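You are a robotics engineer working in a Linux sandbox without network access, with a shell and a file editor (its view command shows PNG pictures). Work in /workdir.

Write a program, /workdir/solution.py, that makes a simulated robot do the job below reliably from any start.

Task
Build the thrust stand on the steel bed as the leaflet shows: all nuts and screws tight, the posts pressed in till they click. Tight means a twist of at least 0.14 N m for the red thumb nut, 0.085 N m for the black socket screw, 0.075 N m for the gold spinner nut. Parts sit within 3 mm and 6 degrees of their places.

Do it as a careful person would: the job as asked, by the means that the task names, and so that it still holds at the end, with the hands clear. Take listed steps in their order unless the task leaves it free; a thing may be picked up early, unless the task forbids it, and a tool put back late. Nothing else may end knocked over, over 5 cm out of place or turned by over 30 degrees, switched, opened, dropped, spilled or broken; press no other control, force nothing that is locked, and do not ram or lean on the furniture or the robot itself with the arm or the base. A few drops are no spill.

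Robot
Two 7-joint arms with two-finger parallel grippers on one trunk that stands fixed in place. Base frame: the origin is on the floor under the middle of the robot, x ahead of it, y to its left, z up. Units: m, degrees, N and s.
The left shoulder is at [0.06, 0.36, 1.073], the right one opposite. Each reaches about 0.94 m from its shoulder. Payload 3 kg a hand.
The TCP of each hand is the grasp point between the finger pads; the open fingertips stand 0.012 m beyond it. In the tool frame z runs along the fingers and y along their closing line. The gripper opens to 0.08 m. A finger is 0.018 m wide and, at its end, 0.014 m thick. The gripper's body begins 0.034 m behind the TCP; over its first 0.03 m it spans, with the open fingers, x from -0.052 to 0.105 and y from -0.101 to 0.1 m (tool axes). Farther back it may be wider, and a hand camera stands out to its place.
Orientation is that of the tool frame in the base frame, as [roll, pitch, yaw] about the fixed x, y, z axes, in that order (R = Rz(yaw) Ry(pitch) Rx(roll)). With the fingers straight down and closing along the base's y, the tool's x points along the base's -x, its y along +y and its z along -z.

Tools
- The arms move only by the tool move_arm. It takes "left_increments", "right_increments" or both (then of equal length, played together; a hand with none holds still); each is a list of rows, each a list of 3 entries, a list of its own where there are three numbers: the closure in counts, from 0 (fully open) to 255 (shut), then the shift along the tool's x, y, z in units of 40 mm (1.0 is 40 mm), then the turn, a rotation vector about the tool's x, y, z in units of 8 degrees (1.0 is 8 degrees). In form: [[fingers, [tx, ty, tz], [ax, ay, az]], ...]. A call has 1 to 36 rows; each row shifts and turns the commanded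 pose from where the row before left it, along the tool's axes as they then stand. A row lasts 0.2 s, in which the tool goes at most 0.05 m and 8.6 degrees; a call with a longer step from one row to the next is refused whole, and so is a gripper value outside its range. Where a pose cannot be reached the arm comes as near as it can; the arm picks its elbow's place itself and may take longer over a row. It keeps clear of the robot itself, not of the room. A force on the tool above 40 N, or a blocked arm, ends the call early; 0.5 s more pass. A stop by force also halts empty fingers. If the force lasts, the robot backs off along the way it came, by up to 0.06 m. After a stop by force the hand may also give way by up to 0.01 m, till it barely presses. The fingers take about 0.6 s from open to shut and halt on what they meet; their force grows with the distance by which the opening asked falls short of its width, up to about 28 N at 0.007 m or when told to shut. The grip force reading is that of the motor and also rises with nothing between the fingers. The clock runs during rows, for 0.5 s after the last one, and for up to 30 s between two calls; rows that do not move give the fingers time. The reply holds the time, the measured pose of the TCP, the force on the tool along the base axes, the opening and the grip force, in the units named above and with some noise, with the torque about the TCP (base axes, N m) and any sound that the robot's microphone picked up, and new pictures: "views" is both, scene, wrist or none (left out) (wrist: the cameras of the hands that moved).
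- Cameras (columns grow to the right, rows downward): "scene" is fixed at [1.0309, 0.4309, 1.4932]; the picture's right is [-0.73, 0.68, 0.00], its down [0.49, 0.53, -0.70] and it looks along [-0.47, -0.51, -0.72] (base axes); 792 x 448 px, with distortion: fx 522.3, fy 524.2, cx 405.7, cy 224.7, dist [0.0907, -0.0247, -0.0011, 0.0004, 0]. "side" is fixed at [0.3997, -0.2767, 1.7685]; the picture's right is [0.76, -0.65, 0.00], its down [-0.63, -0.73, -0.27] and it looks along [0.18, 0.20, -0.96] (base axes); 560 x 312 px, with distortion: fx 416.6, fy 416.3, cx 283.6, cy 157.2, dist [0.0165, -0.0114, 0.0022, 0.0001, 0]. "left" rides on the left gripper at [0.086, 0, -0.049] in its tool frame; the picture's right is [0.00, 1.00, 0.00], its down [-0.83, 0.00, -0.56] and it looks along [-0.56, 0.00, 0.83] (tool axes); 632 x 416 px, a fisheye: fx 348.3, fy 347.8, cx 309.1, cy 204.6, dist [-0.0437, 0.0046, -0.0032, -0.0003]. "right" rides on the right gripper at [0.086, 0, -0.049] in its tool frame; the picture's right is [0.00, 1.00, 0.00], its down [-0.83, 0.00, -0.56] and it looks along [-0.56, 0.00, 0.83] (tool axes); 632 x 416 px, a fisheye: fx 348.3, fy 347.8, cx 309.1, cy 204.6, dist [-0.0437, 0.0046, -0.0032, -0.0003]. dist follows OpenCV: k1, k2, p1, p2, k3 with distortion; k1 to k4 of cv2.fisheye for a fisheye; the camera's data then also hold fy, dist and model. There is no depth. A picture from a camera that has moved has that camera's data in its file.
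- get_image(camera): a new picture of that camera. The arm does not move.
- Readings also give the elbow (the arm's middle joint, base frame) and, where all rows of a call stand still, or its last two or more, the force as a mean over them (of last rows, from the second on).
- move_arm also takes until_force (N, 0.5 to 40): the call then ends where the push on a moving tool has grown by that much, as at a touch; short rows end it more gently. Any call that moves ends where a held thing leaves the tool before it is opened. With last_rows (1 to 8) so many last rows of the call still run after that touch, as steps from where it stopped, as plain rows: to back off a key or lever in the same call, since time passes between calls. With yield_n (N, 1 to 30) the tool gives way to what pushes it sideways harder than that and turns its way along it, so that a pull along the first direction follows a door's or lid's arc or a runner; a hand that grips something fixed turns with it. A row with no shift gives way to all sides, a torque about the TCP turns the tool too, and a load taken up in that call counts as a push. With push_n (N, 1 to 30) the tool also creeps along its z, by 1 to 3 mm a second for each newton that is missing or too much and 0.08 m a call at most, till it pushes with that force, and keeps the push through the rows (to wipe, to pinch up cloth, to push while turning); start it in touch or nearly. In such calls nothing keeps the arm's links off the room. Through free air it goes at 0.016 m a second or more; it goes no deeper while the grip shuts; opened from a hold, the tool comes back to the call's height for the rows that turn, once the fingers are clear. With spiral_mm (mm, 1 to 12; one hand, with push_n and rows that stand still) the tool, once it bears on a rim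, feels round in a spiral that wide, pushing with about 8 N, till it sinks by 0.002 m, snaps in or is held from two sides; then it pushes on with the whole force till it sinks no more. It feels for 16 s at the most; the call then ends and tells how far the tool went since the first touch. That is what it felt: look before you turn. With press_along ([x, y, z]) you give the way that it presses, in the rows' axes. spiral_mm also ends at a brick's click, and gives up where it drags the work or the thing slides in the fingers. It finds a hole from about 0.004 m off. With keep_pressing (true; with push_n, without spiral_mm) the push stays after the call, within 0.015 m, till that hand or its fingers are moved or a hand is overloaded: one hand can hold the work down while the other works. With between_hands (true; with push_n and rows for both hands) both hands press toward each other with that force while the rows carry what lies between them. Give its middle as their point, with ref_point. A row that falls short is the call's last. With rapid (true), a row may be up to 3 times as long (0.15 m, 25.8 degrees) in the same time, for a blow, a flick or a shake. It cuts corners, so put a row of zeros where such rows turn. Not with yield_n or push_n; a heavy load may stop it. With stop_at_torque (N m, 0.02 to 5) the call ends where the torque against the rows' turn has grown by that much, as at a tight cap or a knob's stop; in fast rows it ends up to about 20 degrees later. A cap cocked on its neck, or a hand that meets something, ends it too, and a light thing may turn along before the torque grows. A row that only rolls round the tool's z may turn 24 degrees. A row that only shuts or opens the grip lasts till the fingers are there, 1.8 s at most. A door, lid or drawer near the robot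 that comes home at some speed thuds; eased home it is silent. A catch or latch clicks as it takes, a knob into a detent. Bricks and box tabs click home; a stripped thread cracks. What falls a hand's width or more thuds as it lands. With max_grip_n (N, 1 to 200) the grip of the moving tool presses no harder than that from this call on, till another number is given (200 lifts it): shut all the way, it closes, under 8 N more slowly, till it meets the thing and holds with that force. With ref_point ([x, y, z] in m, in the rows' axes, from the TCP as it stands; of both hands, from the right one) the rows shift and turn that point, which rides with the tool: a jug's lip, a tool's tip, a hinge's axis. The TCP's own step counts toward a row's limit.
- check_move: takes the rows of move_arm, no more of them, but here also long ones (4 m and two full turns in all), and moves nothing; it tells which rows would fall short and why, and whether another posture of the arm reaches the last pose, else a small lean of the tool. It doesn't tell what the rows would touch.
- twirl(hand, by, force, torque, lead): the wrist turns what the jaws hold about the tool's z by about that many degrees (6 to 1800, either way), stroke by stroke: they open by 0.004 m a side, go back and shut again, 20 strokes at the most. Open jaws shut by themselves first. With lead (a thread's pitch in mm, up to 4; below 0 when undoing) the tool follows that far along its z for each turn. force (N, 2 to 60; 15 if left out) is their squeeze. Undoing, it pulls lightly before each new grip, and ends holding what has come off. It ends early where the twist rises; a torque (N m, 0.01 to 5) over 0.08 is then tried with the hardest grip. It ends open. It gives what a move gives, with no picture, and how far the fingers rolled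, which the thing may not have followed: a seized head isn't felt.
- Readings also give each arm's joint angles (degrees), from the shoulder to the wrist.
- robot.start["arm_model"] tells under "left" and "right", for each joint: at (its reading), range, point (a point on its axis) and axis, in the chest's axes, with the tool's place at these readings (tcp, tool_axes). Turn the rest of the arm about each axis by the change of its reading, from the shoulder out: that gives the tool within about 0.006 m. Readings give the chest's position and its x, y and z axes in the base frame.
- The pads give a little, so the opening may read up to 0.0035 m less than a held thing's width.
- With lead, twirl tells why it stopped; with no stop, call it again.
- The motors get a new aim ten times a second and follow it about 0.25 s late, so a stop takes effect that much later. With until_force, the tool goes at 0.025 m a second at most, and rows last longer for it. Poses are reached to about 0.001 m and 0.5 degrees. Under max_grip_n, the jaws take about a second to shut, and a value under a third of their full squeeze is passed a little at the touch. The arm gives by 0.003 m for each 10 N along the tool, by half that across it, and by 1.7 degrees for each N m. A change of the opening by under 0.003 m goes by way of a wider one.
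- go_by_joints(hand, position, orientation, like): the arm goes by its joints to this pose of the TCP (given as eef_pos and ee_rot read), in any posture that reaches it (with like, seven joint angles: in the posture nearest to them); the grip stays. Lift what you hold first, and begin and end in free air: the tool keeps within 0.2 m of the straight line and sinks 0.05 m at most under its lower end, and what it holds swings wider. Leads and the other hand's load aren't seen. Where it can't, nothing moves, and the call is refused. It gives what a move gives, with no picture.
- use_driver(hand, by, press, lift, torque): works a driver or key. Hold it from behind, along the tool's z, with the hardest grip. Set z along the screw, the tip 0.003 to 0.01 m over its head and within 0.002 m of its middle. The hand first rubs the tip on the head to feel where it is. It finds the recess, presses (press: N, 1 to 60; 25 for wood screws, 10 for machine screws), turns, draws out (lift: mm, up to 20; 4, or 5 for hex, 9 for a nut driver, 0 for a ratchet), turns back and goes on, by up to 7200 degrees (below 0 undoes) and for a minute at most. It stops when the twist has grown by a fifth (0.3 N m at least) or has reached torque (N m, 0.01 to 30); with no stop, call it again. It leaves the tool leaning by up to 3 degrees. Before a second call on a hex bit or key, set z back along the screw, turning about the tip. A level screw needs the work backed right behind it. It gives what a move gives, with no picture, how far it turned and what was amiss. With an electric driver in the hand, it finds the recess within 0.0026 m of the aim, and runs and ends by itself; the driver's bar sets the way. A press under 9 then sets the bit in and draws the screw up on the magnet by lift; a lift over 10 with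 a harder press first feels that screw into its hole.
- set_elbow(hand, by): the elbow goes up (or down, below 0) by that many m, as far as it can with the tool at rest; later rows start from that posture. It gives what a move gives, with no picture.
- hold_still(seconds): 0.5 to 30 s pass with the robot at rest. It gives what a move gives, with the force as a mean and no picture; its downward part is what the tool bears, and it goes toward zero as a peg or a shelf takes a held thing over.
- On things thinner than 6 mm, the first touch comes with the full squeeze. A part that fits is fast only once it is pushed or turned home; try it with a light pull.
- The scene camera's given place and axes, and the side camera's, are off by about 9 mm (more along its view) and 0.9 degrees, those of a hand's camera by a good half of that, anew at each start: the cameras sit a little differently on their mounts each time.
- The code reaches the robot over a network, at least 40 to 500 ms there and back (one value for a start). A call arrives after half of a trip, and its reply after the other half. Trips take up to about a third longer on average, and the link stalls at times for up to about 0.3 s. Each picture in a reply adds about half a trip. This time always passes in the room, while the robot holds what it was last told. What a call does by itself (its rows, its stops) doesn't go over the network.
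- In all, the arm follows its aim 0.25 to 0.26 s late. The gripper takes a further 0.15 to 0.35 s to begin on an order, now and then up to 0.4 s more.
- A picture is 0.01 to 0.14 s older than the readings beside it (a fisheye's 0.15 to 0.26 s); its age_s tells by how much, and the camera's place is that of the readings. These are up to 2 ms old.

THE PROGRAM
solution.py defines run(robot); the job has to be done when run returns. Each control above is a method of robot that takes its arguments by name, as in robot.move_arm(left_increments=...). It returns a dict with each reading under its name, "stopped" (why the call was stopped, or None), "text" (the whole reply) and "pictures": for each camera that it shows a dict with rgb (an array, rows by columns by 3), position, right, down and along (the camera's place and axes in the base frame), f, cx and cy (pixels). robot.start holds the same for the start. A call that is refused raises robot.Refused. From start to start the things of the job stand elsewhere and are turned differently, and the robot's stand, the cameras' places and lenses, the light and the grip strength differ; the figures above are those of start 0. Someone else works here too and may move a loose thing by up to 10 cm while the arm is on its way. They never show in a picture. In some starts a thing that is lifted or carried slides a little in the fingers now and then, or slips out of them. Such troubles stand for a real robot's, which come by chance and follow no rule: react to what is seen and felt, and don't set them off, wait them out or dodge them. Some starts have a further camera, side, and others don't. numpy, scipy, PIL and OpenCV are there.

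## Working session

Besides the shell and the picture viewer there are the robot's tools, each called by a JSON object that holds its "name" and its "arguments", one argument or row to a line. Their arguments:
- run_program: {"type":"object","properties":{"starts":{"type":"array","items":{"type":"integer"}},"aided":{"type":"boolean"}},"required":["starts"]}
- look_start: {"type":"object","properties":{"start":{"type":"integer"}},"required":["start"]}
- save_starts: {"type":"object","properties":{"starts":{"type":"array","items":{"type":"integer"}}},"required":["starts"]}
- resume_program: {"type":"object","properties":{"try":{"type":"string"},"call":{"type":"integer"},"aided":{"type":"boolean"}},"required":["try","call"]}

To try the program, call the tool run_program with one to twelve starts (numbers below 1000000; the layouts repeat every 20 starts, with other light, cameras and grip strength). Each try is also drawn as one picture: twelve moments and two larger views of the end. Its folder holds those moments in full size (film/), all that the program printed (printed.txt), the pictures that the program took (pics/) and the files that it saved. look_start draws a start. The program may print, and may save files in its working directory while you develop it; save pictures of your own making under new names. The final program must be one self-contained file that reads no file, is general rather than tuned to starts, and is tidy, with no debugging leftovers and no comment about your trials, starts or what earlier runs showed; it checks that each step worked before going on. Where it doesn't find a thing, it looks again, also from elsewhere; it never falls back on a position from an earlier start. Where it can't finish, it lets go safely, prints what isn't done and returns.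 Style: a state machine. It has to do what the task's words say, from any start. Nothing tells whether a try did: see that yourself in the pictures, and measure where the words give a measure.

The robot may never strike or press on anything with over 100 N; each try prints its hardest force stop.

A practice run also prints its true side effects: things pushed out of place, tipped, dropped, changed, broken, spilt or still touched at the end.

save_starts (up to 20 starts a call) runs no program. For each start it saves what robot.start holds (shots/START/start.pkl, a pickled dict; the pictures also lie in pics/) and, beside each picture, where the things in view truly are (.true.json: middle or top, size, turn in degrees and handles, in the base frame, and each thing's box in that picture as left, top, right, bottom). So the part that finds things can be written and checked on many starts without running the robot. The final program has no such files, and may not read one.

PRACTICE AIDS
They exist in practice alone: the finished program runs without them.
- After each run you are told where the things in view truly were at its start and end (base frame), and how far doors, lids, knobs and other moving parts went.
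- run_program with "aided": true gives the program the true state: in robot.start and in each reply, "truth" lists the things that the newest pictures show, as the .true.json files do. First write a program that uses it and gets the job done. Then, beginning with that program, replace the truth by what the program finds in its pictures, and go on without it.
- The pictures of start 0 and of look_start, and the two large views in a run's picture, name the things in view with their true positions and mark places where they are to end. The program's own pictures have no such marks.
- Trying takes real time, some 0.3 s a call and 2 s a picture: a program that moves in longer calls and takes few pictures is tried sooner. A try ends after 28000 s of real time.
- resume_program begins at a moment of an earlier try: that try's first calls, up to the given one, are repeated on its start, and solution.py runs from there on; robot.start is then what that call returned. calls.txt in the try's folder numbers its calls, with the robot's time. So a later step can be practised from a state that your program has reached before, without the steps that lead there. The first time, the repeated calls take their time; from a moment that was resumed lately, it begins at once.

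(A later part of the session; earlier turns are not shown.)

```bash
cd /workdir/dev; cat p1_geometry.py p2_shapes.py
```

```text
"""Builds the thrust stand of the leaflet with a two-armed robot.

A state machine walks through the leaflet's steps. Every part is found with a
hand camera by fitting its shape to the pictures, is looked at again just
before it is gripped and once more in the fingers, is set in by feel, and is
checked in its place before the next step begins.
"""
import enum
import functools
import itertools
import math
from dataclasses import dataclass, replace

import cv2
import numpy as np
from scipy.spatial import ConvexHull
from scipy.spatial.transform import Rotation

MM = 0.001
UP = np.array([0.0, 0.0, 1.0])


# --------------------------------------------------------------------------
# Poses (4 x 4 matrices)
# --------------------------------------------------------------------------

def shift(x=0.0, y=0.0, z=0.0):
    pose = np.eye(4)
    pose[:3, 3] = x, y, z
    return pose


def turn(axis, degrees):
    pose = np.eye(4)
    pose[:3, :3] = Rotation.from_euler(axis, degrees, degrees=True).as_matrix()
    return pose


def flat(x, y, z, yaw=0.0):
    return shift(x, y, z) @ turn("z", yaw)


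def raised(pose, height):
    return shift(z=height) @ pose


def inverse(pose):
    return np.linalg.inv(pose)


def apply(pose, points):
    return np.asarray(points, float) @ pose[:3, :3].T + pose[:3, 3]


def apply_each(poses, points):
    return points @ poses[:, :3, :3].transpose(0, 2, 1) + poses[:, None, :3, 3]


def yaw_of(pose):
    return math.degrees(math.atan2(pose[1, 0], pose[0, 0]))


def lean_of(pose):
    """Angle between the pose's z axis and straight up."""
    return math.degrees(math.acos(np.clip(pose[2, 2], -1, 1)))


def wrap(angle, period=360.0):
    return (angle + period / 2) % period - period / 2


def angle_between(a, b):
    return math.degrees(Rotation.from_matrix(a[:3, :3].T @ b[:3, :3]).magnitude())


def distance(a, b):
    return float(np.linalg.norm(a[:3, 3] - b[:3, 3]))


def unit(vectors):
    vectors = np.asarray(vectors, float)
    return vectors / (np.linalg.norm(vectors, axis=-1, keepdims=True) + 1e-12)


def pointing_down(position, yaw=0.0, tilt=0.0):
    """Tool pose with the fingers down. At yaw 0 the camera is on the robot's
    side; a positive tilt, about the closing line, lowers the camera."""
    return flat(*position, yaw) @ turn("y", 180.0 - tilt)


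# --------------------------------------------------------------------------
# Shapes: unions of convex solids, drawn in millimetres
# --------------------------------------------------------------------------

def box(x, y, z):
    return np.array([[a, b, c] for a in x for b in y for c in z], float)


def circle(radius, x=0.0, y=0.0, z=0.0, sides=24):
    angles = np.linspace(0, 2 * math.pi, sides, endpoint=False)
    return np.stack([x + radius * np.cos(angles), y + radius * np.sin(angles), z + 0 * angles], 1)


def lathe(*profile, x=0.0, y=0.0, sides=24):
    """Solid of revolution through the given (radius, height) pairs."""
    return np.vstack([circle(radius, x, y, z, sides) for radius, z in profile])


def rod(radius, z, x=0.0, y=0.0, sides=24):
    return lathe((radius, z[0]), (radius, z[1]), x=x, y=y, sides=sides)


def slab(x, y, z, corner):
    """Box with rounded upright edges."""
    return np.vstack([rod(corner, z, a, b, 20) for a in (x[0] + corner, x[1] - corner)
                      for b in (y[0] + corner, y[1] - corner)])


def panel(x, y, z):
    return box(x, y, [z])[[0, 1, 3, 2]]


def cut_up(start, end, spacing):
    count = max(1, round(np.linalg.norm(end - start) / spacing))
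    return start + (np.arange(count)[:, None] + 0.5) / count * (end - start)


class Shape:
    """Convex solids, each with its paint, and marks (holes, labels) on top faces.

    It holds points along all edges, each with its direction and the normals of
    the two faces that meet there, and points spread over the painted faces."""

    def __init__(self, solids, marks=(), spacing=2.0):
        hulls = [ConvexHull(corners * MM) for _, corners in solids]
        self.corners = np.vstack([hull.points[hull.vertices] for hull in hulls])
        planes = [np.unique(hull.equations.round(6), axis=0) for hull in hulls]
        self.solids = [(hull.points, faces) for hull, faces in zip(hulls, planes)]
        self.planes = np.vstack(planes)
        self.first_planes = np.cumsum([0] + [len(p) for p in planes[:-1]])
        self.centre = (self.corners.min(0) + self.corners.max(0)) / 2
        self.radius = np.linalg.norm(self.corners - self.centre, axis=1).max()
        self.height = self.corners[:, 2].max()
        self._trace_edges(hulls, marks, spacing * MM)
        self._spread_skin(hulls, [paint for paint, _ in solids], marks, 1.5 * spacing * MM)
        outermost = np.vstack([self.corners, self.points])
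        self.probes = outermost[np.unique(np.round(outermost / (4 * MM)), axis=0, return_index=True)[1]]
        self.cloud = np.vstack([self.corners, self.points[self.sharp], self.skin])

    def depth(self, points):
        """How far each point lies outside the shape (below 0: inside)."""
        beyond = points @ self.planes[:, :3].T + self.planes[:, 3]
        return np.maximum.reduceat(beyond, self.first_planes, axis=1).min(1)

    def shades(self, points, eye):
        """Which of the points the shape hides from an eye."""
        beyond = points @ self.planes[:, :3].T + self.planes[:, 3] + 0.1 * MM
        rate = (eye - points) @ self.planes[:, :3].T + 1e-12
        crossing = -beyond / rate
        enter = np.maximum.reduceat(np.where(rate < 0, crossing, 0), self.first_planes, axis=1)
        leave = np.minimum.reduceat(np.where(rate > 0, crossing, 1), self.first_planes, axis=1)
        return (np.maximum(enter, 0) < np.minimum(leave, 1)).any(1)

    def _trace_edges(self, hulls, marks, spacing):
        rows = []
        for hull in hulls:
            for face, (corners, others) in enumerate(zip(hull.simplices, hull.neighbors)):
                for skipped, other in enumerate(others):
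                    normals = hull.equations[[face, other], :3]
                    if other > face and normals[0] @ normals[1] < 0.9999:
                        start, end = hull.points[np.delete(corners, skipped)]
                        rows += [(point, unit(end - start), *normals)
                                 for point in cut_up(start, end, spacing)]
        rows = np.array(rows)
        points, first, second = rows[:, 0], rows[:, 2], rows[:, 3]
        cosine = (first * second).sum(1, keepdims=True)
        free = np.ones(len(rows), bool)
        for face, other in ((first, second), (second, first)):
            onward = unit(other - cosine * face)
            free &= (cosine[:, 0] > 0.7) | (self.depth(points + 0.5 * MM * (onward - face)) > 0)
        rows = list(rows[free & (self.depth(points) > -0.05 * MM)])
        solid_count = len(rows)
        for _, line in marks:
            for start, end in zip(line * MM, np.roll(line, -1, 0) * MM):
                rows += [(point, unit(end - start), UP, UP) for point in cut_up(start, end, spacing)]
        rows = np.array(rows)
        self.points, self.along, self.faces = rows[:, 0], rows[:, 1], rows[:, 2:]
        self.marked = np.arange(len(rows)) >= solid_count
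        self.sharp = self.marked | ((rows[:, 2] * rows[:, 3]).sum(1) < 0.7)

    def _spread_skin(self, hulls, paints, marks, spacing):
        dice = np.random.default_rng(0)
        points, normals, names = [], [], []
        for hull, paint in zip(hulls, paints):
            corners = hull.points[hull.simplices]
            areas = np.linalg.norm(np.cross(*(corners[:, 1:] - corners[:, :1]).swapaxes(0, 1)), axis=1)
            picks = dice.choice(len(areas), int(hull.area / spacing ** 2) + 1, p=areas / areas.sum())
            points.append((dice.dirichlet([1, 1, 1], len(picks))[..., None] * corners[picks]).sum(1))
            normals.append(hull.equations[picks, :3])
            names += [paint or ""] * len(picks)
        points, normals, names = np.vstack(points), np.vstack(normals), np.array(names, "U8")
        for paint, line in marks:
            inside = (np.abs(points / MM - line.mean(0)) < np.ptp(line, axis=0) / 2 + 0.01).all(1)
            names[inside] = paint or ""
        bare = self.depth(points + 0.2 * MM * normals) > 0
        self.skin, self.skin_normals, self.paints = points[bare], normals[bare], names[bare]


STUDS = (-82.0, -129.0)
SCREW_HOLES = (24.0, -24.0)
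GUARD_RADIUS = 79.0
GUARD_SPOTS = circle(GUARD_RADIUS, sides=3)[:, :2]
RACK_HOLES = (-45.0, 0.0, 45.0)


def blade(side):
    stations = ((6, -3.5, 4), (16, -5.7, 5.5), (28, -7.8, 6.8), (35, -8.3, 6.3), (42, -8.6, 4.8),
                (50, -8.9, 2.8), (56, -8.6, 0.4), (61, -7.6, -2.8), (63.3, -6.5, -4.8))
    return np.array([[side * x, side * y, z] for x, *edges in stations for y in edges for z in (4, 5)])


def ring_wall(index, pieces=36):
    ends = [index, (index + 1) % pieces]
    return np.vstack([circle(r, z=z, sides=pieces)[ends] for r in (69.2, 73.6) for z in (0, 16)])


BED = Shape([("steel", slab((-151.5, 91.5), (-80, 80), (-10, 0), 8))]
            + [(None, rod(3, (0, 46), x, sides=12)) for x in STUDS] + [(None, rod(4.5, (0, 9), sides=12))],
            [("black", circle(4.1, x, y)) for x, y in GUARD_SPOTS], spacing=6)
SPACER = Shape([("brass", box((-35.5, 35.5), (-12, 12), (0, 12)))],
               [(None, circle(3.3, x, z=12, sides=16)) for x in (-23.5, 23.5)])
CELL = Shape([("silver", box((-141, 34), (-12, 12), (0, 22))), (None, rod(2.5, (22, 26.5), sides=12))],
             [("red", panel((-119, -92), (-8, 8), 22))]
             + [(None, circle(3.3, x, z=22, sides=16)) for x in STUDS]
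             + [(None, circle(3.0, x, z=22, sides=16)) for x in SCREW_HOLES], spacing=3)
THUMB_NUT = Shape([("red", lathe((8.3, 0), (9.8, 3.5), (9.8, 14)))], [(None, circle(3.2, z=14, sides=16))])
MOTOR = Shape([("black", box((-33, 33), (-16, 16), (8, 14))),
               ("black", box((-33, 33), (-16, -12.7), (0, 8))), ("black", box((-33, 33), (12.7, 16), (0, 8))),
               ("black", rod(14, (14, 30))), (None, rod(14, (30, 32))), (None, rod(2.5, (32, 48), sides=12))],
              [(None, circle(14, z=32))])
SCREW = Shape([("black", lathe((2, 0), (3, 1.3), (3, 12), sides=16)),
               ("black", lathe((5, 12), (5, 17.4), (4.3, 18), sides=16))], spacing=1.5)
DRIVER = Shape([(None, rod(2.8, (0, 62), sides=12)), ("blue", lathe((8, 62), (12.5, 67.5), (12.7, 135))),
                (None, lathe((12.5, 135), (12.5, 140.5), (9, 143)))], spacing=3)
PROPELLER = Shape([("pink", rod(6.75, (0, 9))), ("pink", blade(1)), ("pink", blade(-1))],
                  [(None, circle(2.6, z=9, sides=12))])
SPINNER = Shape([("brass", lathe((7.95, 0), (7.9, 8), (7.2, 13), (4.5, 18), (0.8, 22)))])
POST = Shape([(None, lathe((2.5, 0), (4, 2), (4, 8), sides=16)), (None, rod(8, (8, 10))),
              (None, lathe((6.45, 10), (6.45, 63), (6, 63.5))),
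              (None, lathe((3, 63.5), (3, 73.5), (1.2, 75.5), sides=16))])
RING = Shape([("orange", ring_wall(index)) for index in range(36)]
             + [("orange", rod(8, (0, 16), x, y)) for x, y in GUARD_SPOTS],
             [(None, circle(3.4, x, y, 16, 16)) for x, y in GUARD_SPOTS], spacing=5)
RACK = Shape([("wood", box((-62.5, 62.5), (-15, 15), (0, 14)))], spacing=3)
DRIVER_STAND = Shape([("wood", box((-22, 22), (-17, 17), (0, 40))), ("wood", box((-112, -22), (-17, 17), (0, 14)))],
                     [(None, circle(3.2, x, z=14, sides=12)) for x in (-91, -49)], spacing=3)
PROPELLER_STAND = Shape([("wood", box((-21, 21), (-15, 15), (0, 6))), (None, rod(4, (6, 13), sides=12))],
                        spacing=3)
LEAFLET = Shape([("white", np.vstack([box((0, 4), (-210, 210), [5]), box((152, 156), (-210, 210), [265])])),
                 (None, np.vstack([box((10, 190), (-205, 205), [0]), box([154], (-205, 205), [255])]))],
                spacing=12)


HAND = Shape([(None, corners) for corners in (
    box((-22, 22), (-104, 104), (-60, -34)), box((-30, 30), (-104, 104), (-110, -60)),
    box((-30, 30), (-92, 92), (-152, -110)), rod(45, (-160, -100), sides=12), rod(52, (-260, -160), sides=12),
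    box((-53, -20), (-18, 18), (-84, -39)), box((20, 80), (-9, 9), (-98, -68)),
    box((74, 114), (-18, 18), (-84, -46)))], spacing=4.5)
CAMERA_ON_TOOL = np.array([0.086, 0.0, -0.049])
CAMERA_SIGHT = unit([-0.56, 0.0, 0.83])
FULL_OPENING = 80 * MM


@functools.lru_cache(maxsize=None)
def finger_shape(opening_mm):
    inner = opening_mm / 2
    sections = ((9, 14, (-6, 12)), (10.5, 21, (-18, -6)), (10.5, 27, (-34, -18)))
    return Shape([(None, box((-half, half), (side * inner, side * (inner + thick)), z))
                  for half, thick, z in sections for side in (1, -1)], spacing=2.5)


def fingers(opening):
    return finger_shape(round(opening / MM))


@dataclass(eq=False)
class Kind:
    """A sort of thing. Lengths are in millimetres, in the shape's own frame."""
    name: str
    shape: Shape
    level: float                 # height of the outline that shows from above
    period: float = 0.0          # it looks the same after such a turn; 0: round
    grips: tuple = ()            # (point between the pads, yaw of the closing line, width)
    falls: tuple = ()            # (roll, pitch) of the other ways it can lie
    rights_itself: float = 0.0   # lean from which it settles upright when let go


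def round_grips(width, *heights):
    return tuple(((0, 0, height), yaw, width) for height in heights for yaw in np.arange(0, 180, 7.5))


WALL_GRIPS = tuple((tuple(apply(turn("z", yaw), (71.4, 0, 11))), yaw, 4.5)
                   for yaw in range(0, 360, 15) if yaw % 120 not in (0, 15, 105))
KINDS = {kind.name: kind for kind in (
    Kind("bed", BED, 0, 360),
    Kind("leaflet", LEAFLET, 5, 360),
    Kind("rack", RACK, 14, 180),
    Kind("driver stand", DRIVER_STAND, 14, 360),
    Kind("propeller stand", PROPELLER_STAND, 6, 180),
    Kind("spacer", SPACER, 12, 180, (((0, 0, 10), 90, 24), ((0, 0, 10), 0, 71)), ((90, 0),), 30),
    Kind("load cell", CELL, 22, 360, (((-53.5, 0, 11), 90, 24),), ((90, 0), (-90, 0))),
    Kind("thumb nut", THUMB_NUT, 14, 0, round_grips(20, 10), ((0, 90), (0, 180)), 22),
    Kind("motor", MOTOR, 14, 180, (((0, 0, 12), 90, 32), ((0, 0, 12), 0, 66), *round_grips(28, 26)),
         ((96, 0),), 20),
    Kind("screw", SCREW, 17, 0, round_grips(10, 17), ((0, 81), (0, 180))),
    Kind("driver", DRIVER, 143, 0, round_grips(25, 113), ((0, 90),)),
    Kind("propeller", PROPELLER, 5, 180, (((0, 0, 8.5), 90, 13.5),), ((180, 0),)),
    Kind("spinner nut", SPINNER, 12, 0, round_grips(16, 9.5), ((0, 92),), 22),
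    Kind("post", POST, 63, 0, round_grips(13, 47), ((0, 92),)),
    Kind("guard ring", RING, 16, 120, WALL_GRIPS),
)}


@dataclass(eq=False)
class Thing:
    """A thing on the bench; its pose is None while it is in a hand or lost."""
    kind: Kind
    pose: np.ndarray = None
    last_seen: np.ndarray = None

    @property
    def centre(self):
        return apply(self.pose, self.kind.shape.centre)
```

```bash
cd /workdir/dev; cat p3_vision.py
```

```text
# --------------------------------------------------------------------------
# Pictures
# --------------------------------------------------------------------------

def ramp(value, low, high):
    return np.clip((value - low) / (high - low), 0, 1)


def likeness(paint, rgb):
    """How well colours (0 to 255) agree with a paint, from 0 to 1."""
    colours = np.asarray(rgb, np.float32).reshape(-1, 1, 3)
    hue, saturation, value = cv2.cvtColor(colours, cv2.COLOR_RGB2HSV).reshape(-1, 3).T

    def tinted(middle, width, least):
        near = ramp(np.abs(wrap(hue - middle)), width + 6, width)
        return near * ramp(saturation, least - 0.12, least) * ramp(value, 20, 35)

    agreement = {
        "black": lambda: ramp(value, 70, 45) * ramp(saturation * value, 26, 16),
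        "silver": lambda: ramp(saturation, 0.3, 0.15) * ramp(value, 45, 70),
        "white": lambda: ramp(saturation, 0.25, 0.15) * ramp(value, 70, 100),
        "red": lambda: tinted(0, 7, 0.5),
        "orange": lambda: tinted(16, 12, 0.5),
        "wood": lambda: tinted(30, 10, 0.3),
        "brass": lambda: tinted(47, 12, 0.3),
        "green": lambda: tinted(125, 28, 0.22),
        "steel": lambda: tinted(215, 18, 0.3),
        "blue": lambda: tinted(222, 14, 0.6),
        "pink": lambda: tinted(332, 18, 0.35),
    }[paint]()
    return agreement.reshape(np.shape(rgb)[:-1])


def contrast(step, mean):
    """A colour step relative to the colour about it, with brightness played
    down so that shadows count for little."""
    size = np.linalg.norm(mean, axis=-1, keepdims=True) + 1e-6
    shade = (step * mean).sum(-1, keepdims=True) * mean / size ** 2
    return (step - 0.6 * shade) / (size + 40)


def saturate(strength):
    return strength ** 2 / (strength ** 2 + 0.035 ** 2)


def edge_field(image):
    """Edges as complex numbers: size from 0 to 1, angle twice that of the normal."""
    mean = cv2.GaussianBlur(image, (0, 0), 2.0)
    across = contrast(cv2.Sobel(image, -1, 1, 0, scale=0.25), mean)
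    down = contrast(cv2.Sobel(image, -1, 0, 1, scale=0.25), mean)
    field = ((across + 1j * down) ** 2).sum(-1)
    return (field / (np.abs(field) + 0.05 ** 2)).astype(np.complex64)


class View:
    """A picture of a hand's fisheye camera. The mount, shared by all views of
    that camera, tells how the camera really sits relative to its given pose."""

    def __init__(self, picture, mount, tool, opening):
        self.rgb = np.asarray(picture["rgb"])
        self.focus = np.array([picture["f"], picture["fy"]])
        self.middle = np.array([picture["cx"], picture["cy"]])
        self.lens = np.append(np.array(picture["dist"], float)[::-1], 1.0)
        self.given = shift(*picture["position"])
        axes = np.array([picture["right"], picture["down"], picture["along"]]).T
        self.given[:3, :3] = Rotation.from_matrix(axes).as_matrix()
        self.mount, self.tool = mount, tool
        self.fingers = fingers(opening)

    @property
    def pose(self):
        return self.given @ self.mount

    def project(self, points):
        pose = self.pose
        seen = (points - pose[:3, 3]) @ pose[:3, :3]
        off_axis = np.hypot(seen[..., 0], seen[..., 1]) + 1e-12
        angle = np.arctan2(off_axis, seen[..., 2])
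        bent = angle * np.polyval(self.lens, np.minimum(angle, 1.3) ** 2)
        return seen[..., :2] * (bent / off_axis)[..., None] * self.focus + self.middle

    def holds(self, pixels, border=4):
        inside = (pixels > border) & (pixels < np.array(self.rgb.shape[1::-1]) - 1 - border)
        return inside.all(-1) & (np.linalg.norm((pixels - self.middle) / self.focus, axis=-1) < 1.0)

    def colours(self, pixels):
        return sample(self.rgb.astype(np.float32), pixels)

    def clear_of_fingers(self, pixels):
        clear = np.ones(self.rgb.shape[:2], np.float32)
        for corners in apply(self.tool, self.fingers.corners).reshape(-1, 8, 3):
            cv2.fillConvexPoly(clear, cv2.convexHull(self.project(corners).astype(np.int32)), 0)
        return sample(cv2.erode(clear, np.ones((15, 15))), pixels)

    def sees(self, points, blockers):
        """Which points are in the picture, and hidden neither by the fingers
        nor by the blockers, which are (shape, pose) pairs."""
        seen = self.holds(self.project(points))
        eye = self.pose[:3, 3]
        for shape, pose in [(self.fingers, self.tool)] + list(blockers):
            back = inverse(pose)
            local, local_eye = apply(back, points), apply(back, eye)
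            miss = np.cross(unit(local - local_eye), shape.centre - local_eye)
            near = np.flatnonzero(seen & (np.linalg.norm(miss, axis=1) < shape.radius))
            if len(near):
                seen[near] = ~shape.shades(local[near], local_eye)
        return seen


def sample(image, pixels):
    return cv2.remap(image, pixels.astype(np.float32), None, cv2.INTER_LINEAR,
                     borderMode=cv2.BORDER_REPLICATE)


# --------------------------------------------------------------------------
# Fitting a shape to pictures
# --------------------------------------------------------------------------

def twist_pose(twist):
    pose = shift(*twist[:3])
    pose[:3, :3] = Rotation.from_rotvec(twist[3:]).as_matrix()
    return pose


def pose_twist(pose):
    return np.append(pose[:3, 3], Rotation.from_matrix(pose[:3, :3]).as_rotvec())


def spread(x=0.0, y=0.0, z=0.0, roll=0.0, pitch=0.0, yaw=0.0):
    """Uncertainty of a pose, from millimetres and degrees."""
    return np.append(np.array([x, y, z]) * MM, np.radians([roll, pitch, yaw])) + 1e-7


class Outline:
    """The edge points of a shape that a view shows."""

    def __init__(self, shape, pose, view, blockers=(), marks_only=False):
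        to_eye = unit(apply(inverse(pose), view.pose[:3, 3]) - shape.points)
        facing = (shape.faces * to_eye[:, None]).sum(-1)
        rim = facing[:, 0] * facing[:, 1] < 0
        crease = shape.sharp & (facing.min(1) > 0.15)
        chosen = np.flatnonzero(crease & shape.marked if marks_only else rim | crease)
        chosen = chosen[view.sees(apply(pose, shape.points[chosen]), [(shape, pose), *blockers])]
        self.view = view
        self.local, self.along = shape.points[chosen], shape.along[chosen]
        self.weights = np.where(rim | shape.marked, 1.0, 0.4)[chosen]
        self.place(pose)

    def place(self, pose):
        self.points = apply(pose, self.local)
        self.pixels = self.view.project(self.points)
        nudged = self.view.project(self.points[:, None] + 1e-5 * np.eye(3))
        self.slopes = (nudged - self.pixels[:, None]) / 1e-5
        self.tangents = unit(((self.along @ pose[:3, :3].T)[..., None] * self.slopes).sum(1))
        self.normals = self.tangents[:, ::-1] * [1, -1]

    def motion(self, frame):
        """Pixel motion (points, 6, 2) for a small twist of the shape in a frame."""
        slopes = self.slopes.swapaxes(1, 2)
        turning = np.cross((self.points - frame[:3, 3])[:, None], slopes)
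        return np.concatenate([slopes @ frame[:3, :3], turning @ frame[:3, :3]], -1).swapaxes(1, 2)

    def match(self, reach):
        """Offset, along each normal, of the best edge within about so many
        pixels, and how clear that edge is."""
        steps = np.arange(-2 * reach - 1.5, 2 * reach + 1.51, 0.5)
        line = self.pixels[:, None] + steps[:, None] * self.normals[:, None]
        image = self.view.rgb.astype(np.float32)
        colours = sum(sample(image, line + side * self.tangents[:, None]) for side in (-1, 0, 1)) / 3
        strength = np.linalg.norm(contrast(colours[:, 4:] - colours[:, :-4],
                                           colours.mean(1, keepdims=True)), axis=-1)
        before, here, after = strength[:, :-2], strength[:, 1:-1], strength[:, 2:]
        peak = (here >= before) & (here > after)
        offsets = steps[3:-3] + 0.25 * (before - after) / np.minimum(before + after - 2 * here, -1e-9)
        merit = np.where(peak, np.sqrt(here) * saturate(here) * np.exp(-0.5 * (offsets / reach) ** 2), 0)
        best = np.arange(len(merit)), merit.argmax(1)
        return np.where(peak[best], offsets[best], 0), np.where(peak[best], saturate(here[best]), 0)


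def outlines(shape, pose, views, blockers, marks_only=False):
    found = [Outline(shape, pose, view, blockers, marks_only) for view in views]
    return [outline for outline in found if len(outline.points) >= 8]


def search(shape, pose, views, frame, span, blockers=()):
    """The best pose on a grid of twists, within a span about the given one."""
    lines = outlines(shape, pose, views, blockers)
    if not lines:
        return pose
    motions = [line.motion(frame) for line in lines]
    pixels = span * np.linalg.norm(np.vstack(motions), axis=-1).mean(0)
    for stride in np.arange(1.5, 12, 0.25):
        halves = np.round(pixels / stride).astype(int)
        if np.prod(2 * halves + 1) < 6000:
            break
    axes = [np.linspace(-1, 1, 2 * half + 1) * width * (half > 0) for half, width in zip(halves, span)]
    twists = np.stack(np.meshgrid(*axes, indexing="ij"), -1).reshape(-1, 6)
    total, count = np.zeros(len(twists)), 0
    for line, motion in zip(lines, motions):
        field = edge_field(line.view.rgb.astype(np.float32))
        field = cv2.GaussianBlur(np.dstack([field.real, field.imag]), (0, 0), stride / 2)
        few = slice(None, None, len(motion) // 120 + 1)
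        found = sample(field, line.pixels[few, None] + twists @ motion[few])
        angles = 2 * np.arctan2(line.normals[few, 1], line.normals[few, 0])
        wanted = np.stack([np.cos(angles), np.sin(angles)], -1)[:, None]
        total += line.weights[few] @ np.maximum((found * wanted).sum(-1), 0)
        count += line.weights[few].sum()
    best = twists[np.argmax(total / count * (1 - 0.08 * ((twists / span) ** 2).sum(1)))]
    return frame @ twist_pose(best) @ inverse(frame) @ pose


def refine(shape, pose, views, frame, doubt, blockers=(), reaches=(3, 2, 1.5, 1, 1),
           marks_only=False, mount_doubt=None):
    """Moves the pose, and with mount_doubt also the views' mount, till the
    shape's edges lie on those in the pictures."""
    mount = views[0].mount
    stiffness = np.append(doubt, spread() if mount_doubt is None else mount_doubt) ** -2.0
    twist, start = np.zeros(6), inverse(frame) @ pose
    for index, reach in enumerate(reaches):
        if index % 3 == 0:
            lines = outlines(shape, pose, views, blockers, marks_only)
        if not lines:
            break
        rows, offsets, weights = [], [], []
        for line in lines:
            line.place(pose)
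            offset, clearness = line.match(reach)
            motion = np.hstack([line.motion(frame @ shift(*twist[:3])), -line.motion(line.view.pose)])
            rows.append((motion * line.normals[:, None]).sum(-1))
            offsets.append(offset)
            weights.append(clearness * line.weights)
        rows, offsets, weights = np.vstack(rows), np.hstack(offsets), np.hstack(weights)
        drift = np.append(twist, 0 * twist if mount_doubt is None else pose_twist(mount))
        step = np.zeros(12)
        for _ in range(4):
            trust = 0.5 * weights / (1 + ((offsets - rows @ step) / (0.5 * reach)) ** 2) ** 2
            step = np.linalg.solve(rows.T * trust @ rows + np.diag(stiffness),
                                   rows.T @ (trust * offsets) - stiffness * drift)
        twist += step[:6]
        pose = frame @ twist_pose(twist) @ start
        if mount_doubt is not None:
            mount[:] = mount @ twist_pose(step[6:])
    return pose


def agreement(shape, pose, views, blockers=()):
    """The share of the shape's edges, and of its paint, that the views bear out."""
    hits, edges, painted = 0.0, 0.0, []
    for line in outlines(shape, pose, views, blockers):
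        offsets, clearness = line.match(1.0)
        hits += line.weights @ (clearness * np.exp(-0.5 * (offsets / 0.9) ** 2))
        edges += line.weights.sum()
        to_eye = unit(apply(inverse(pose), line.view.pose[:3, 3]) - shape.skin)
        chosen = np.flatnonzero(((shape.skin_normals * to_eye).sum(1) > 0.3) & (shape.paints != ""))
        chosen = chosen[line.view.sees(apply(pose, shape.skin[chosen]), [(shape, pose), *blockers])]
        for paint in set(shape.paints[chosen]):
            points = apply(pose, shape.skin[chosen[shape.paints[chosen] == paint]])
            painted += list(likeness(paint, line.view.colours(line.view.project(points)[None])[0]))
    return hits / max(edges, 12), float(np.mean(painted)) if painted else 1.0


def nearest_views(point, views, count=3):
    showing = [view for view in views if view.sees(point[None], ())[0]]
    return sorted(showing, key=lambda view: np.linalg.norm(view.pose[:3, 3] - point))[:count]


# --------------------------------------------------------------------------
# Searching the bench
# --------------------------------------------------------------------------

class TopView:
    """Several views laid over each other in one level plane; rows run along y."""

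    def __init__(self, views, area, height, step):
        self.step = step
        self.xs, self.ys = (np.arange(low, high, step) for low, high in area)
        grid = np.stack(np.broadcast_arrays(self.xs[None], self.ys[:, None], height), -1)
        self.layers, self.weights = [], []
        for view in views:
            pixels = view.project(grid)
            rise = view.pose[2, 3] - height
            sharpness = (rise / np.linalg.norm(grid - view.pose[:3, 3], axis=-1)) ** 6 / rise ** 2
            smooth = cv2.GaussianBlur(view.rgb.astype(np.float32), (0, 0), 0.35 * step * view.focus[0] / rise)
            self.layers.append(sample(smooth, pixels))
            self.weights.append(sharpness * view.holds(pixels) * view.clear_of_fingers(pixels))
        self.weights = (self.weights / (np.sum(self.weights, 0) + 1e-3)).astype(np.float32)

    def blend(self, measure):
        return sum(weight * measure(layer) for layer, weight in zip(self.layers, self.weights))

    def paint(self, name):
        return self.blend(lambda layer: likeness(name, layer)).astype(np.float32)


def resting(shape, roll=0.0, pitch=0.0):
    """Pose of a shape that lies, so turned, on the plane z = 0 with its middle over the origin."""
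    pose = turn("y", pitch) @ turn("x", roll)
    x, y, _ = apply(pose, shape.centre)
    return shift(-x, -y, -apply(pose, shape.corners)[:, 2].min()) @ pose


def likely_spots(shape, rest, level, yaws, views, area, count):
    """Poses (the rest pose, shifted and turned) that make the shape's outline at
    a level, and its main paint, agree best with the views."""
    step = float(np.clip(shape.radius / 28, 1.5 * MM, 5 * MM))
    margin = shape.radius + 15 * MM
    top = TopView(views, [(low - margin, high + margin) for low, high in area], level, step)
    above = apply(inverse(rest), [0, 0, 10.0])
    facing = shape.faces @ unit(above)
    points, skin = apply(rest, shape.points), apply(rest, shape.skin)
    shown = ((facing.max(1) > 0.01) & (shape.sharp | (facing.min(1) <= 0.01))
             & (np.abs(points[:, 2] - level) < 9 * MM) & ~shape.shades(shape.points, above))
    names, counts = np.unique(shape.paints[shape.paints != ""], return_counts=True)
    paint = names[counts.argmax()] if len(names) else None
    painted = (shape.paints == paint) & (np.abs(skin[:, 2] - level) < 25 * MM) & ~shape.shades(shape.skin, above)
    edges = cv2.GaussianBlur(top.blend(edge_field).view(np.float32).reshape(len(top.ys), -1, 2), (0, 0), 0.7)
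    maps = [edges[..., 0], edges[..., 1]] + ([top.paint(paint)] if painted.any() else [])
    half = int(np.linalg.norm(skin[:, :2], axis=1).max() / step) + 6

    def stamp(spots, values, yaw):
        kernel = np.zeros((2 * half + 1, 2 * half + 1), np.float32)
        columns, rows = (np.round(apply(turn("z", yaw), spots)[:, :2] / step).astype(int) + half).T
        np.add.at(kernel, (rows, columns), values)
        return kernel

    best, best_yaw = np.full(maps[0].shape, -1.0), np.zeros(maps[0].shape)
    for yaw in yaws:
        along = shape.along[shown] @ (turn("z", yaw) @ rest)[:2, :3].T
        wanted = -(along[:, 0] + 1j * along[:, 1]) ** 2 / max(shown.sum(), 1)
        kernels = [stamp(points[shown], wanted.real, yaw), stamp(points[shown], wanted.imag, yaw)]
        inside, whole = stamp(skin[painted], 1, yaw) > 0, np.uint8(stamp(skin, 1, yaw) > 0)
        around = cv2.dilate(whole, np.ones((9, 9))) - cv2.dilate(whole, np.ones((5, 5)))
        kernels.append(np.float32(0.5 * inside / max(inside.sum(), 1) - 0.4 * around / around.sum()))
        response = sum(cv2.filter2D(image, -1, kernel, borderType=cv2.BORDER_CONSTANT)
                       for image, kernel in zip(maps, kernels))
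        best_yaw[response > best] = yaw
        best = np.maximum(best, response)
    within_x, within_y = ((low <= line) & (line <= high) for line, (low, high) in zip((top.xs, top.ys), area))
    rows, columns = np.nonzero((best >= cv2.dilate(best, np.ones((9, 9)))) & within_x & within_y[:, None])
    order = np.argsort(-best[rows, columns])[:count]
    return [flat(top.xs[column], top.ys[row], 0, best_yaw[row, column]) @ rest
            for row, column in zip(rows[order], columns[order])]


def upright_frame(shape, pose):
    return shift(*apply(pose, shape.centre))


def merit(shape, pose, views, blockers=()):
    edges, paint = agreement(shape, pose, views, blockers)
    return edges * (0.4 + 0.6 * min(1.0, paint / 0.6))


def settle_on(kind, pose, views, blockers, span_mm):
    """Fits a thing that lies at a known height near the given pose; gives its merit and pose."""
    shape = kind.shape
    turns = kind.period > 0 or 30 < lean_of(pose) < 150
    span_degrees = min(12.0, math.degrees(span_mm * MM / shape.radius)) * turns
    pose = search(shape, pose, views, upright_frame(shape, pose),
                  spread(span_mm, span_mm, yaw=span_degrees), blockers)
    pose = refine(shape, pose, views, upright_frame(shape, pose), spread(3, 3, yaw=5 * turns), blockers)
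    return merit(shape, pose, views, blockers), pose


def fit_within(shape, pose, views, blockers, pivot, span, doubt):
    """Searches and refines a pose, turning the shape about a point of its own."""
    pose = search(shape, pose, views, shift(*apply(pose, pivot)), span, blockers)
    pose = refine(shape, pose, views, shift(*apply(pose, pivot)), doubt, blockers)
    return merit(shape, pose, views, blockers), pose


def fit_in_fingers(shape, pose, view, contact):
    """Fits a held thing, which may have slid down or swung between the pads."""
    line = view.tool[:3, 1]
    frame = shift(*apply(view.tool, contact))
    frame[:3, :3] = np.stack([unit(np.cross(line, UP)), line, unit(UP - line[2] * line)], 1)
    steady = refine(shape, pose, [view], frame, spread(0.5, 0.3, 0.7, 0.3, 0.7, 0.5))
    fits = [(merit(shape, steady, [view]) + 0.06, steady)]
    for slide in (0, 7, 14, 21):
        slid = frame @ shift(z=-slide * MM) @ inverse(frame) @ pose
        slid = search(shape, slid, [view], frame, spread(2.5, 0, 4, 0, min(12, 0.25 / shape.radius)))
        slid = refine(shape, slid, [view], frame, spread(1, 0.3, 2, 0.3, 3, 0.5))
        fits.append((merit(shape, slid, [view]) - 0.002 * slide, slid))
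    return best_of(fits)


def best_of(fits):
    return max(fits, key=lambda fit: fit[0], default=(0.0, None))
```

```bash
cd /workdir/dev; cat p4_arm.py p5_bench.py
```

```text
# --------------------------------------------------------------------------
# The arms
# --------------------------------------------------------------------------

ROW_SHIFT, ROW_TURN, MOST_ROWS = 40 * MM, 8.0, 36
SHUT = 255
LIGHT_TOUCH = 3.0


class Trouble(Exception):
    """Something did not go as it should."""


class Dropped(Trouble):
    """The held thing has left the fingers."""


class ArmModel:
    """Kinematics of one arm, from the joint axes that the robot reports."""

    def __init__(self, start, side):
        model = start["arm_model"][side]
        chest = np.array(start["chest position"], float)
        self.at = np.radians(model["at"])
        self.limits = np.radians(model["range"])
        self.points = np.array(model["point"], float) + chest
        self.axes = unit(model["axis"])
        self.tool = shift(*(np.array(model["tcp"]) + chest))
        self.tool[:3, :3] = Rotation.from_matrix(np.array(model["tool_axes"]).T).as_matrix()
        self.sense = float(np.sign(self.axes[0, 2]))

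    def forward(self, joints):
        """Tool poses, joint points and joint axes for rows of joint angles."""
        pose = np.tile(np.eye(4), (len(joints), 1, 1))
        points, axes = [], []
        for point, axis, angle in zip(self.points, self.axes, (joints - self.at).T):
            points.append(pose[:, :3, :3] @ point + pose[:, :3, 3])
            axes.append(pose[:, :3, :3] @ axis)
            step = np.tile(np.eye(4), (len(joints), 1, 1))
            step[:, :3, :3] = Rotation.from_rotvec(angle[:, None] * axis).as_matrix()
            step[:, :3, 3] = point - step[:, :3, :3] @ point
            pose = pose @ step
        return pose @ self.tool, np.stack(points, 1), np.stack(axes, 1)

    def solve(self, poses):
        """Joint angles for each pose with the elbow upright, and how many
        degrees they stay inside their limits (below 0: out of reach)."""
        poses = np.asarray(poses)
        ahead = poses[:, :3, 3] - 0.3 * poses[:, :3, 2] - self.points[0]
        bearing = np.arctan2(ahead[:, 1], ahead[:, 0])
        yaw = np.arctan2(-poses[:, 0, 1], poses[:, 1, 1])
        joints = np.tile(np.radians([0.0, 25.0, 0.0, 125.0, 0.0, 40.0, 0.0]), (len(poses), 1))
        joints[:, 0], joints[:, 6] = self.sense * bearing, self.sense * (bearing - yaw)
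        free = [0, 1, 3, 4, 5, 6]
        for _ in range(20):
            tool, points, axes = self.forward(joints)
            twist = Rotation.from_matrix(poses[:, :3, :3] @ tool[:, :3, :3].transpose(0, 2, 1)).as_rotvec()
            miss = np.hstack([poses[:, :3, 3] - tool[:, :3, 3], 0.2 * twist])
            if np.abs(miss).max() < 1e-4:
                break
            slope = np.concatenate([np.cross(axes, tool[:, None, :3, 3] - points), 0.2 * axes], -1)[:, free]
            normal = slope @ slope.transpose(0, 2, 1) + 1e-5 * np.eye(6)
            step = np.linalg.solve(normal, slope @ miss[..., None])[..., 0]
            joints[:, free] += step / np.maximum(1, np.abs(step).max(1, keepdims=True) / 0.4)
        middle = self.limits.mean(1)
        joints = middle + wrap(joints - middle, 2 * math.pi)
        room = np.degrees(np.minimum(joints - self.limits[:, 0], self.limits[:, 1] - joints))
        # A nearly straight elbow or wrist is as bad as a limit.
        room[:, 3] = np.minimum(room[:, 3], np.degrees(joints[:, 3]) - 28)
        room[:, 5] = np.minimum(room[:, 5], np.degrees(joints[:, 5]) - 5)
        return joints, np.where(np.abs(miss).max(1) < 5e-4, room.min(1), -1.0)

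    def links(self, joints):
        """Points (rows, points, 3) that enclose the arm's links."""
        _, points, axes = self.forward(joints)
        elbow, wrist = points[:, 3], points[:, 4]
        balls = [(points[:, 2], 0.065), ((points[:, 0] + points[:, 2]) / 2, 0.065),
                 (elbow + 0.055 * axes[:, 3], 0.062), (elbow - 0.055 * axes[:, 3], 0.062),
                 (0.7 * elbow + 0.3 * wrist, 0.075), (0.35 * elbow + 0.65 * wrist, 0.06),
                 (wrist, 0.055), (wrist + 0.07 * axes[:, 5], 0.06)]
        outward = unit([way for way in itertools.product((-1, 0, 1), (-1, 0, 1), (-1, 0)) if any(way)])
        return np.concatenate([centre[:, None] + radius * outward for centre, radius in balls], 1)


class Hand:
    """One arm with its gripper and camera.

    pose is the measured pose of the tool and aim the commanded one. While the
    hand holds a thing, its load, hold is that thing's pose in the tool frame."""

    def __init__(self, robot, side):
        self.robot, self.side = robot, side
        self.arm = ArmModel(robot.start, side)
        self.mount = np.eye(4)
        self.closure = 0
        self.load = self.hold = self.grasp = None
        self.sounds = ""
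        self._read(robot.start)
        self.aim = self.pose

    def _read(self, reply):
        self.pose = shift(*reply[f"{self.side}_eef_pos"])
        self.pose[:3, :3] = Rotation.from_euler("xyz", reply[f"{self.side}_ee_rot"], degrees=True).as_matrix()
        self.joints = np.radians(reply[f"{self.side}_joint angles"])
        self.opening = reply[f"{self.side}_gripper_width"]
        self.stop = reply["stopped"] or ""
        self.sounds += "".join(line for line in reply["text"].splitlines() if line.startswith("heard"))

    def _call(self, control, keeps_aim=True, **arguments):
        try:
            reply = control(**arguments)
        except self.robot.Refused as refusal:
            self.aim = self.pose
            raise Trouble(f"a move was refused: {refusal}") from refusal
        self._read(reply)
        if self.stop or not keeps_aim:
            self.aim = self.pose
        if self.load and ("left the tool" in self.stop or self.opening < 2 * MM):
            raise Dropped(f"the {self.load.kind.name} has slipped out of the fingers")
        return reply

    def _play(self, rows, **options):
        return self._call(self.robot.move_arm, **{f"{self.side}_increments": rows}, **options)

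    def _rows_to(self, goal, stride):
        twist = pose_twist(inverse(self.aim) @ goal)
        count = max(1, math.ceil(np.linalg.norm(twist[:3]) / stride),
                    math.ceil(math.degrees(np.linalg.norm(twist[3:])) / ROW_TURN))
        step, spin = twist[:3] / count, twist[3:] / count
        self.aim = goal
        return [[self.closure, (Rotation.from_rotvec(-index * spin).apply(step) / ROW_SHIFT).tolist(),
                 (np.degrees(spin) / ROW_TURN).tolist()] for index in range(count)]

    def _still_rows(self, count=1):
        return [[self.closure, [0, 0, 0], [0, 0, 0]]] * count

    def follow(self, poses, stride=ROW_SHIFT):
        """Goes through free air, in straight lines from pose to pose."""
        rows = [row for pose in poses for row in self._rows_to(pose, stride)]
        for first in range(0, len(rows), MOST_ROWS):
            self._play(rows[first:first + MOST_ROWS])
            if self.stop:
                raise Trouble(f"the {self.side} arm was stopped on its way: {self.stop}")

    def rise(self, height):
        self.follow([raised(self.aim, height)], 20 * MM)
        self.aim = self.pose

    def lower(self, depth, force=LIGHT_TOUCH, stride=4 * MM):
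        """Goes straight down till it touches something; tells whether it did."""
        start = self.aim
        self._play(self._rows_to(raised(start, -depth), max(stride, depth / 30)), until_force=force)
        if "row's line" in self.stop:
            self.aim = raised(start, self.pose[2, 3] - start[2, 3])
        return bool(self.stop)

    def feel_down(self, force, spiral_mm):
        """Feels round for a hole under the load and pushes it in."""
        down = self.pose[:3, :3].T @ -UP
        self._play(self._still_rows(4), keeps_aim=False, push_n=force, spiral_mm=spiral_mm,
                   press_along=down.tolist())

    def home_in(self, goal, point=(0, 0, 0)):
        """Takes out what the arm misses a pose by, at a point of the tool frame."""
        for _ in range(4):
            about = shift(*apply(self.pose, point))
            miss = pose_twist(inverse(about) @ goal @ inverse(self.pose) @ about)
            if np.hypot(*miss[:2]) < 0.3 * MM and abs(miss[2]) < MM and np.degrees(np.abs(miss[3:]).max()) < 0.45:
                break
            self.follow([about @ twist_pose(0.75 * miss) @ inverse(about) @ self.aim])

    def take_posture(self, pose):
        """Goes to a pose by the joints, which brings the elbow upright."""
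        joints, _ = self.arm.solve([pose])
        angles = Rotation.from_matrix(pose[:3, :3]).as_euler("xyz", degrees=True)
        self._call(self.robot.go_by_joints, hand=self.side, position=pose[:3, 3].tolist(),
                   orientation=angles.tolist(), like=np.degrees(joints[0]).tolist())
        self.aim = self.pose if self.stop else pose

    def ask_opening(self, width):
        self.closure = int(np.clip(round(SHUT * (1 - width / FULL_OPENING)), 0, SHUT))

    def set_opening(self, width):
        self.ask_opening(width)
        self._play(self._still_rows())

    def let_go(self, width):
        self.load = None
        self.set_opening(width)

    def look(self):
        reply = self._play(self._still_rows(), views="wrist")
        return View(reply["pictures"][self.side], self.mount, self.pose, self.opening)

    def twirl(self, degrees, lead, torque):
        self._call(self.robot.twirl, keeps_aim=False, hand=self.side, by=degrees, force=30,
                   lead=math.copysign(lead, degrees), torque=torque)
        self.ask_opening(self.opening)

    def work_driver(self, degrees, torque):
        self._call(self.robot.use_driver, keeps_aim=False, hand=self.side, by=degrees,
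                   press=10, lift=5, torque=torque)


# --------------------------------------------------------------------------
# The bench: what is known to stand where
# --------------------------------------------------------------------------

USUAL_BENCH_HEIGHT = 0.74
TALLEST_THING = 0.28
MAT_TO_WALL = 43 * MM
SURE_MERIT, LEAST_MERIT = 0.42, 0.25


class Relief:
    """How high things stand over each spot of the bench, with a tight, a fair
    and a wide margin round them."""
    CELL = 1.5 * MM
    CORNER = np.array([0.05, -0.95])
    SIZE = np.array([800, 1100])
    TIGHT, FAIR, WIDE = range(3)

    def __init__(self, things, floor):
        heights = np.full(self.SIZE, floor, np.float32)
        for thing in things:
            for corners, planes in thing.kind.shape.solids:
                self._add_solid(heights, apply(thing.pose, corners), planes @ inverse(thing.pose))
        self.layers = []
        for size, repeats in ((3, 1), (5, 1), (5, 3)):
            disc = cv2.getStructuringElement(cv2.MORPH_ELLIPSE, (size, size))
            heights = cv2.dilate(heights, disc, iterations=repeats)
            self.layers.append(heights)

    def cells(self, points):
        return np.clip(np.rint((points[..., :2] - self.CORNER) / self.CELL).astype(int), 0, self.SIZE - 1)

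    def _add_solid(self, heights, corners, planes):
        cells = self.cells(corners)
        window = tuple(slice(low, high + 1) for low, high in zip(cells.min(0), cells.max(0)))
        spots = np.moveaxis(np.mgrid[window], 0, -1) * self.CELL + self.CORNER
        rise = np.where(np.abs(planes[:, 2]) < 1e-9, 1e-9, planes[:, 2])
        limits = -(spots @ planes[:, :2].T + planes[:, 3]) / rise
        top, bottom = limits[..., rise > 0].min(-1), limits[..., rise < 0].max(-1)
        heights[window] = np.where(top > bottom, np.maximum(heights[window], top), heights[window])

    def headroom(self, points, margin):
        """How far each row of points stays above the relief."""
        cells = self.cells(points)
        return (points[..., 2] - self.layers[margin][cells[..., 0], cells[..., 1]]).min(-1)


class Bench:
    """The things on the bench, its mat, and the wall on its right."""

    def __init__(self):
        self.height = USUAL_BENCH_HEIGHT
        self.unseen_height = TALLEST_THING
        self.mat = None
        self.things = []
        self._relief = (None, None)

    def add(self, name, pose=None):
        self.things.append(Thing(KINDS[name], pose))
        return self.things[-1]

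    def named(self, name):
        return [thing for thing in self.things if thing.kind.name == name]

    def known(self, skip=None):
        return [thing for thing in self.things if thing.pose is not None and thing is not skip]

    def blockers(self, skip=None):
        return [(thing.kind.shape, thing.pose) for thing in self.known(skip)]

    def relief(self, skip=None):
        floor = self.height + self.unseen_height
        state = floor, [thing.pose.tobytes() for thing in self.known(skip)]
        if state != self._relief[0]:
            self._relief = state, Relief(self.known(skip), floor)
        return self._relief[1]

    def wall_gap(self, points):
        """How far each row of points stays from the wall."""
        wall = -1.0 if self.mat is None else self.mat[1][0] - MAT_TO_WALL
        return points[..., 1].min(-1) - wall

    def overlap(self, shape, pose, skip=None):
        """How deep a shape at a pose would stand in the known things."""
        depths = [0.0]
        for thing in self.known(skip):
            other = thing.kind.shape
            if np.linalg.norm(thing.centre - apply(pose, shape.centre)) < shape.radius + other.radius:
                between = inverse(thing.pose) @ pose
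                depths.append(other.depth(apply(between, shape.probes)).min())
                depths.append(shape.depth(apply(inverse(between), other.probes)).min())
                depths.append(other.depth(apply(between, shape.solids[0][0].mean(0)[None]))[0])
        return -min(depths)

    def area(self):
        """Where things may lie: on the mat or next to it."""
        (front, back), (right, left) = self.mat
        return (front - 15 * MM, back + 15 * MM), (right - 30 * MM, left + 0.12)

    def find_mat(self, views):
        top = TopView(views, area_round(self.named("bed")[0].centre, 0.34, 0.46), self.height, 2 * MM)
        green = cv2.morphologyEx(np.uint8(top.paint("green") > 0.5), cv2.MORPH_OPEN, np.ones((7, 7)))
        xs, ys = top.xs[green.sum(0) > 40], top.ys[green.sum(1) > 40]
        if len(xs) < 50 or len(ys) < 50:
            raise Trouble("the mat is not in sight")
        self.mat = (xs[0], xs[-1]), (ys[0], ys[-1])

    def detect(self, kind, views, area, support=0.0, fall=(0, 0), count=5):
        """Where a thing that is not known yet may lie, on a support of the given
        height: (merit, pose) pairs, best first."""
        shape = kind.shape
        rest = raised(resting(shape, *fall), self.height + support)
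        if fall == (0, 0):
            level, period = rest[2, 3] + kind.level * MM, kind.period
        else:
            level, period = np.percentile(apply(rest, shape.points)[:, 2], 70), 360 * (fall != (0, 180))
        stride = np.clip(math.degrees(5 * MM / shape.radius), 5, 20)
        yaws = np.linspace(0, period, max(1, round(period / stride)), endpoint=False)
        if kind.name == "leaflet":
            yaws, period = np.arange(-30, 31, 2.5), 0
        found = []
        for spot in likely_spots(shape, rest, level, yaws, views, area, count):
            frame = upright_frame(shape, spot)
            seeing = nearest_views(frame[:3, 3], views) or views
            for pose in [spot, frame @ turn("z", 180) @ inverse(frame) @ spot][:1 + (period == 360)]:
                if self.overlap(shape, pose) < 4 * MM:
                    fit = settle_on(kind, pose, seeing, self.blockers(), max(4, shape.radius / MM / 12))
                    if self.overlap(shape, fit[1]) < 2 * MM:
                        found.append(fit)
        return sorted(found, key=lambda fit: -fit[0])


def area_round(point, half_x, half_y=None):
    half_y = half_y or half_x
    return (point[0] - half_x, point[0] + half_x), (point[1] - half_y, point[1] + half_y)


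def common_area(first, second):
    """What two areas share, or None."""
    shared = [(max(a[0], b[0]), min(a[1], b[1])) for a, b in zip(first, second)]
    return shared if all(low < high for low, high in shared) else None
```

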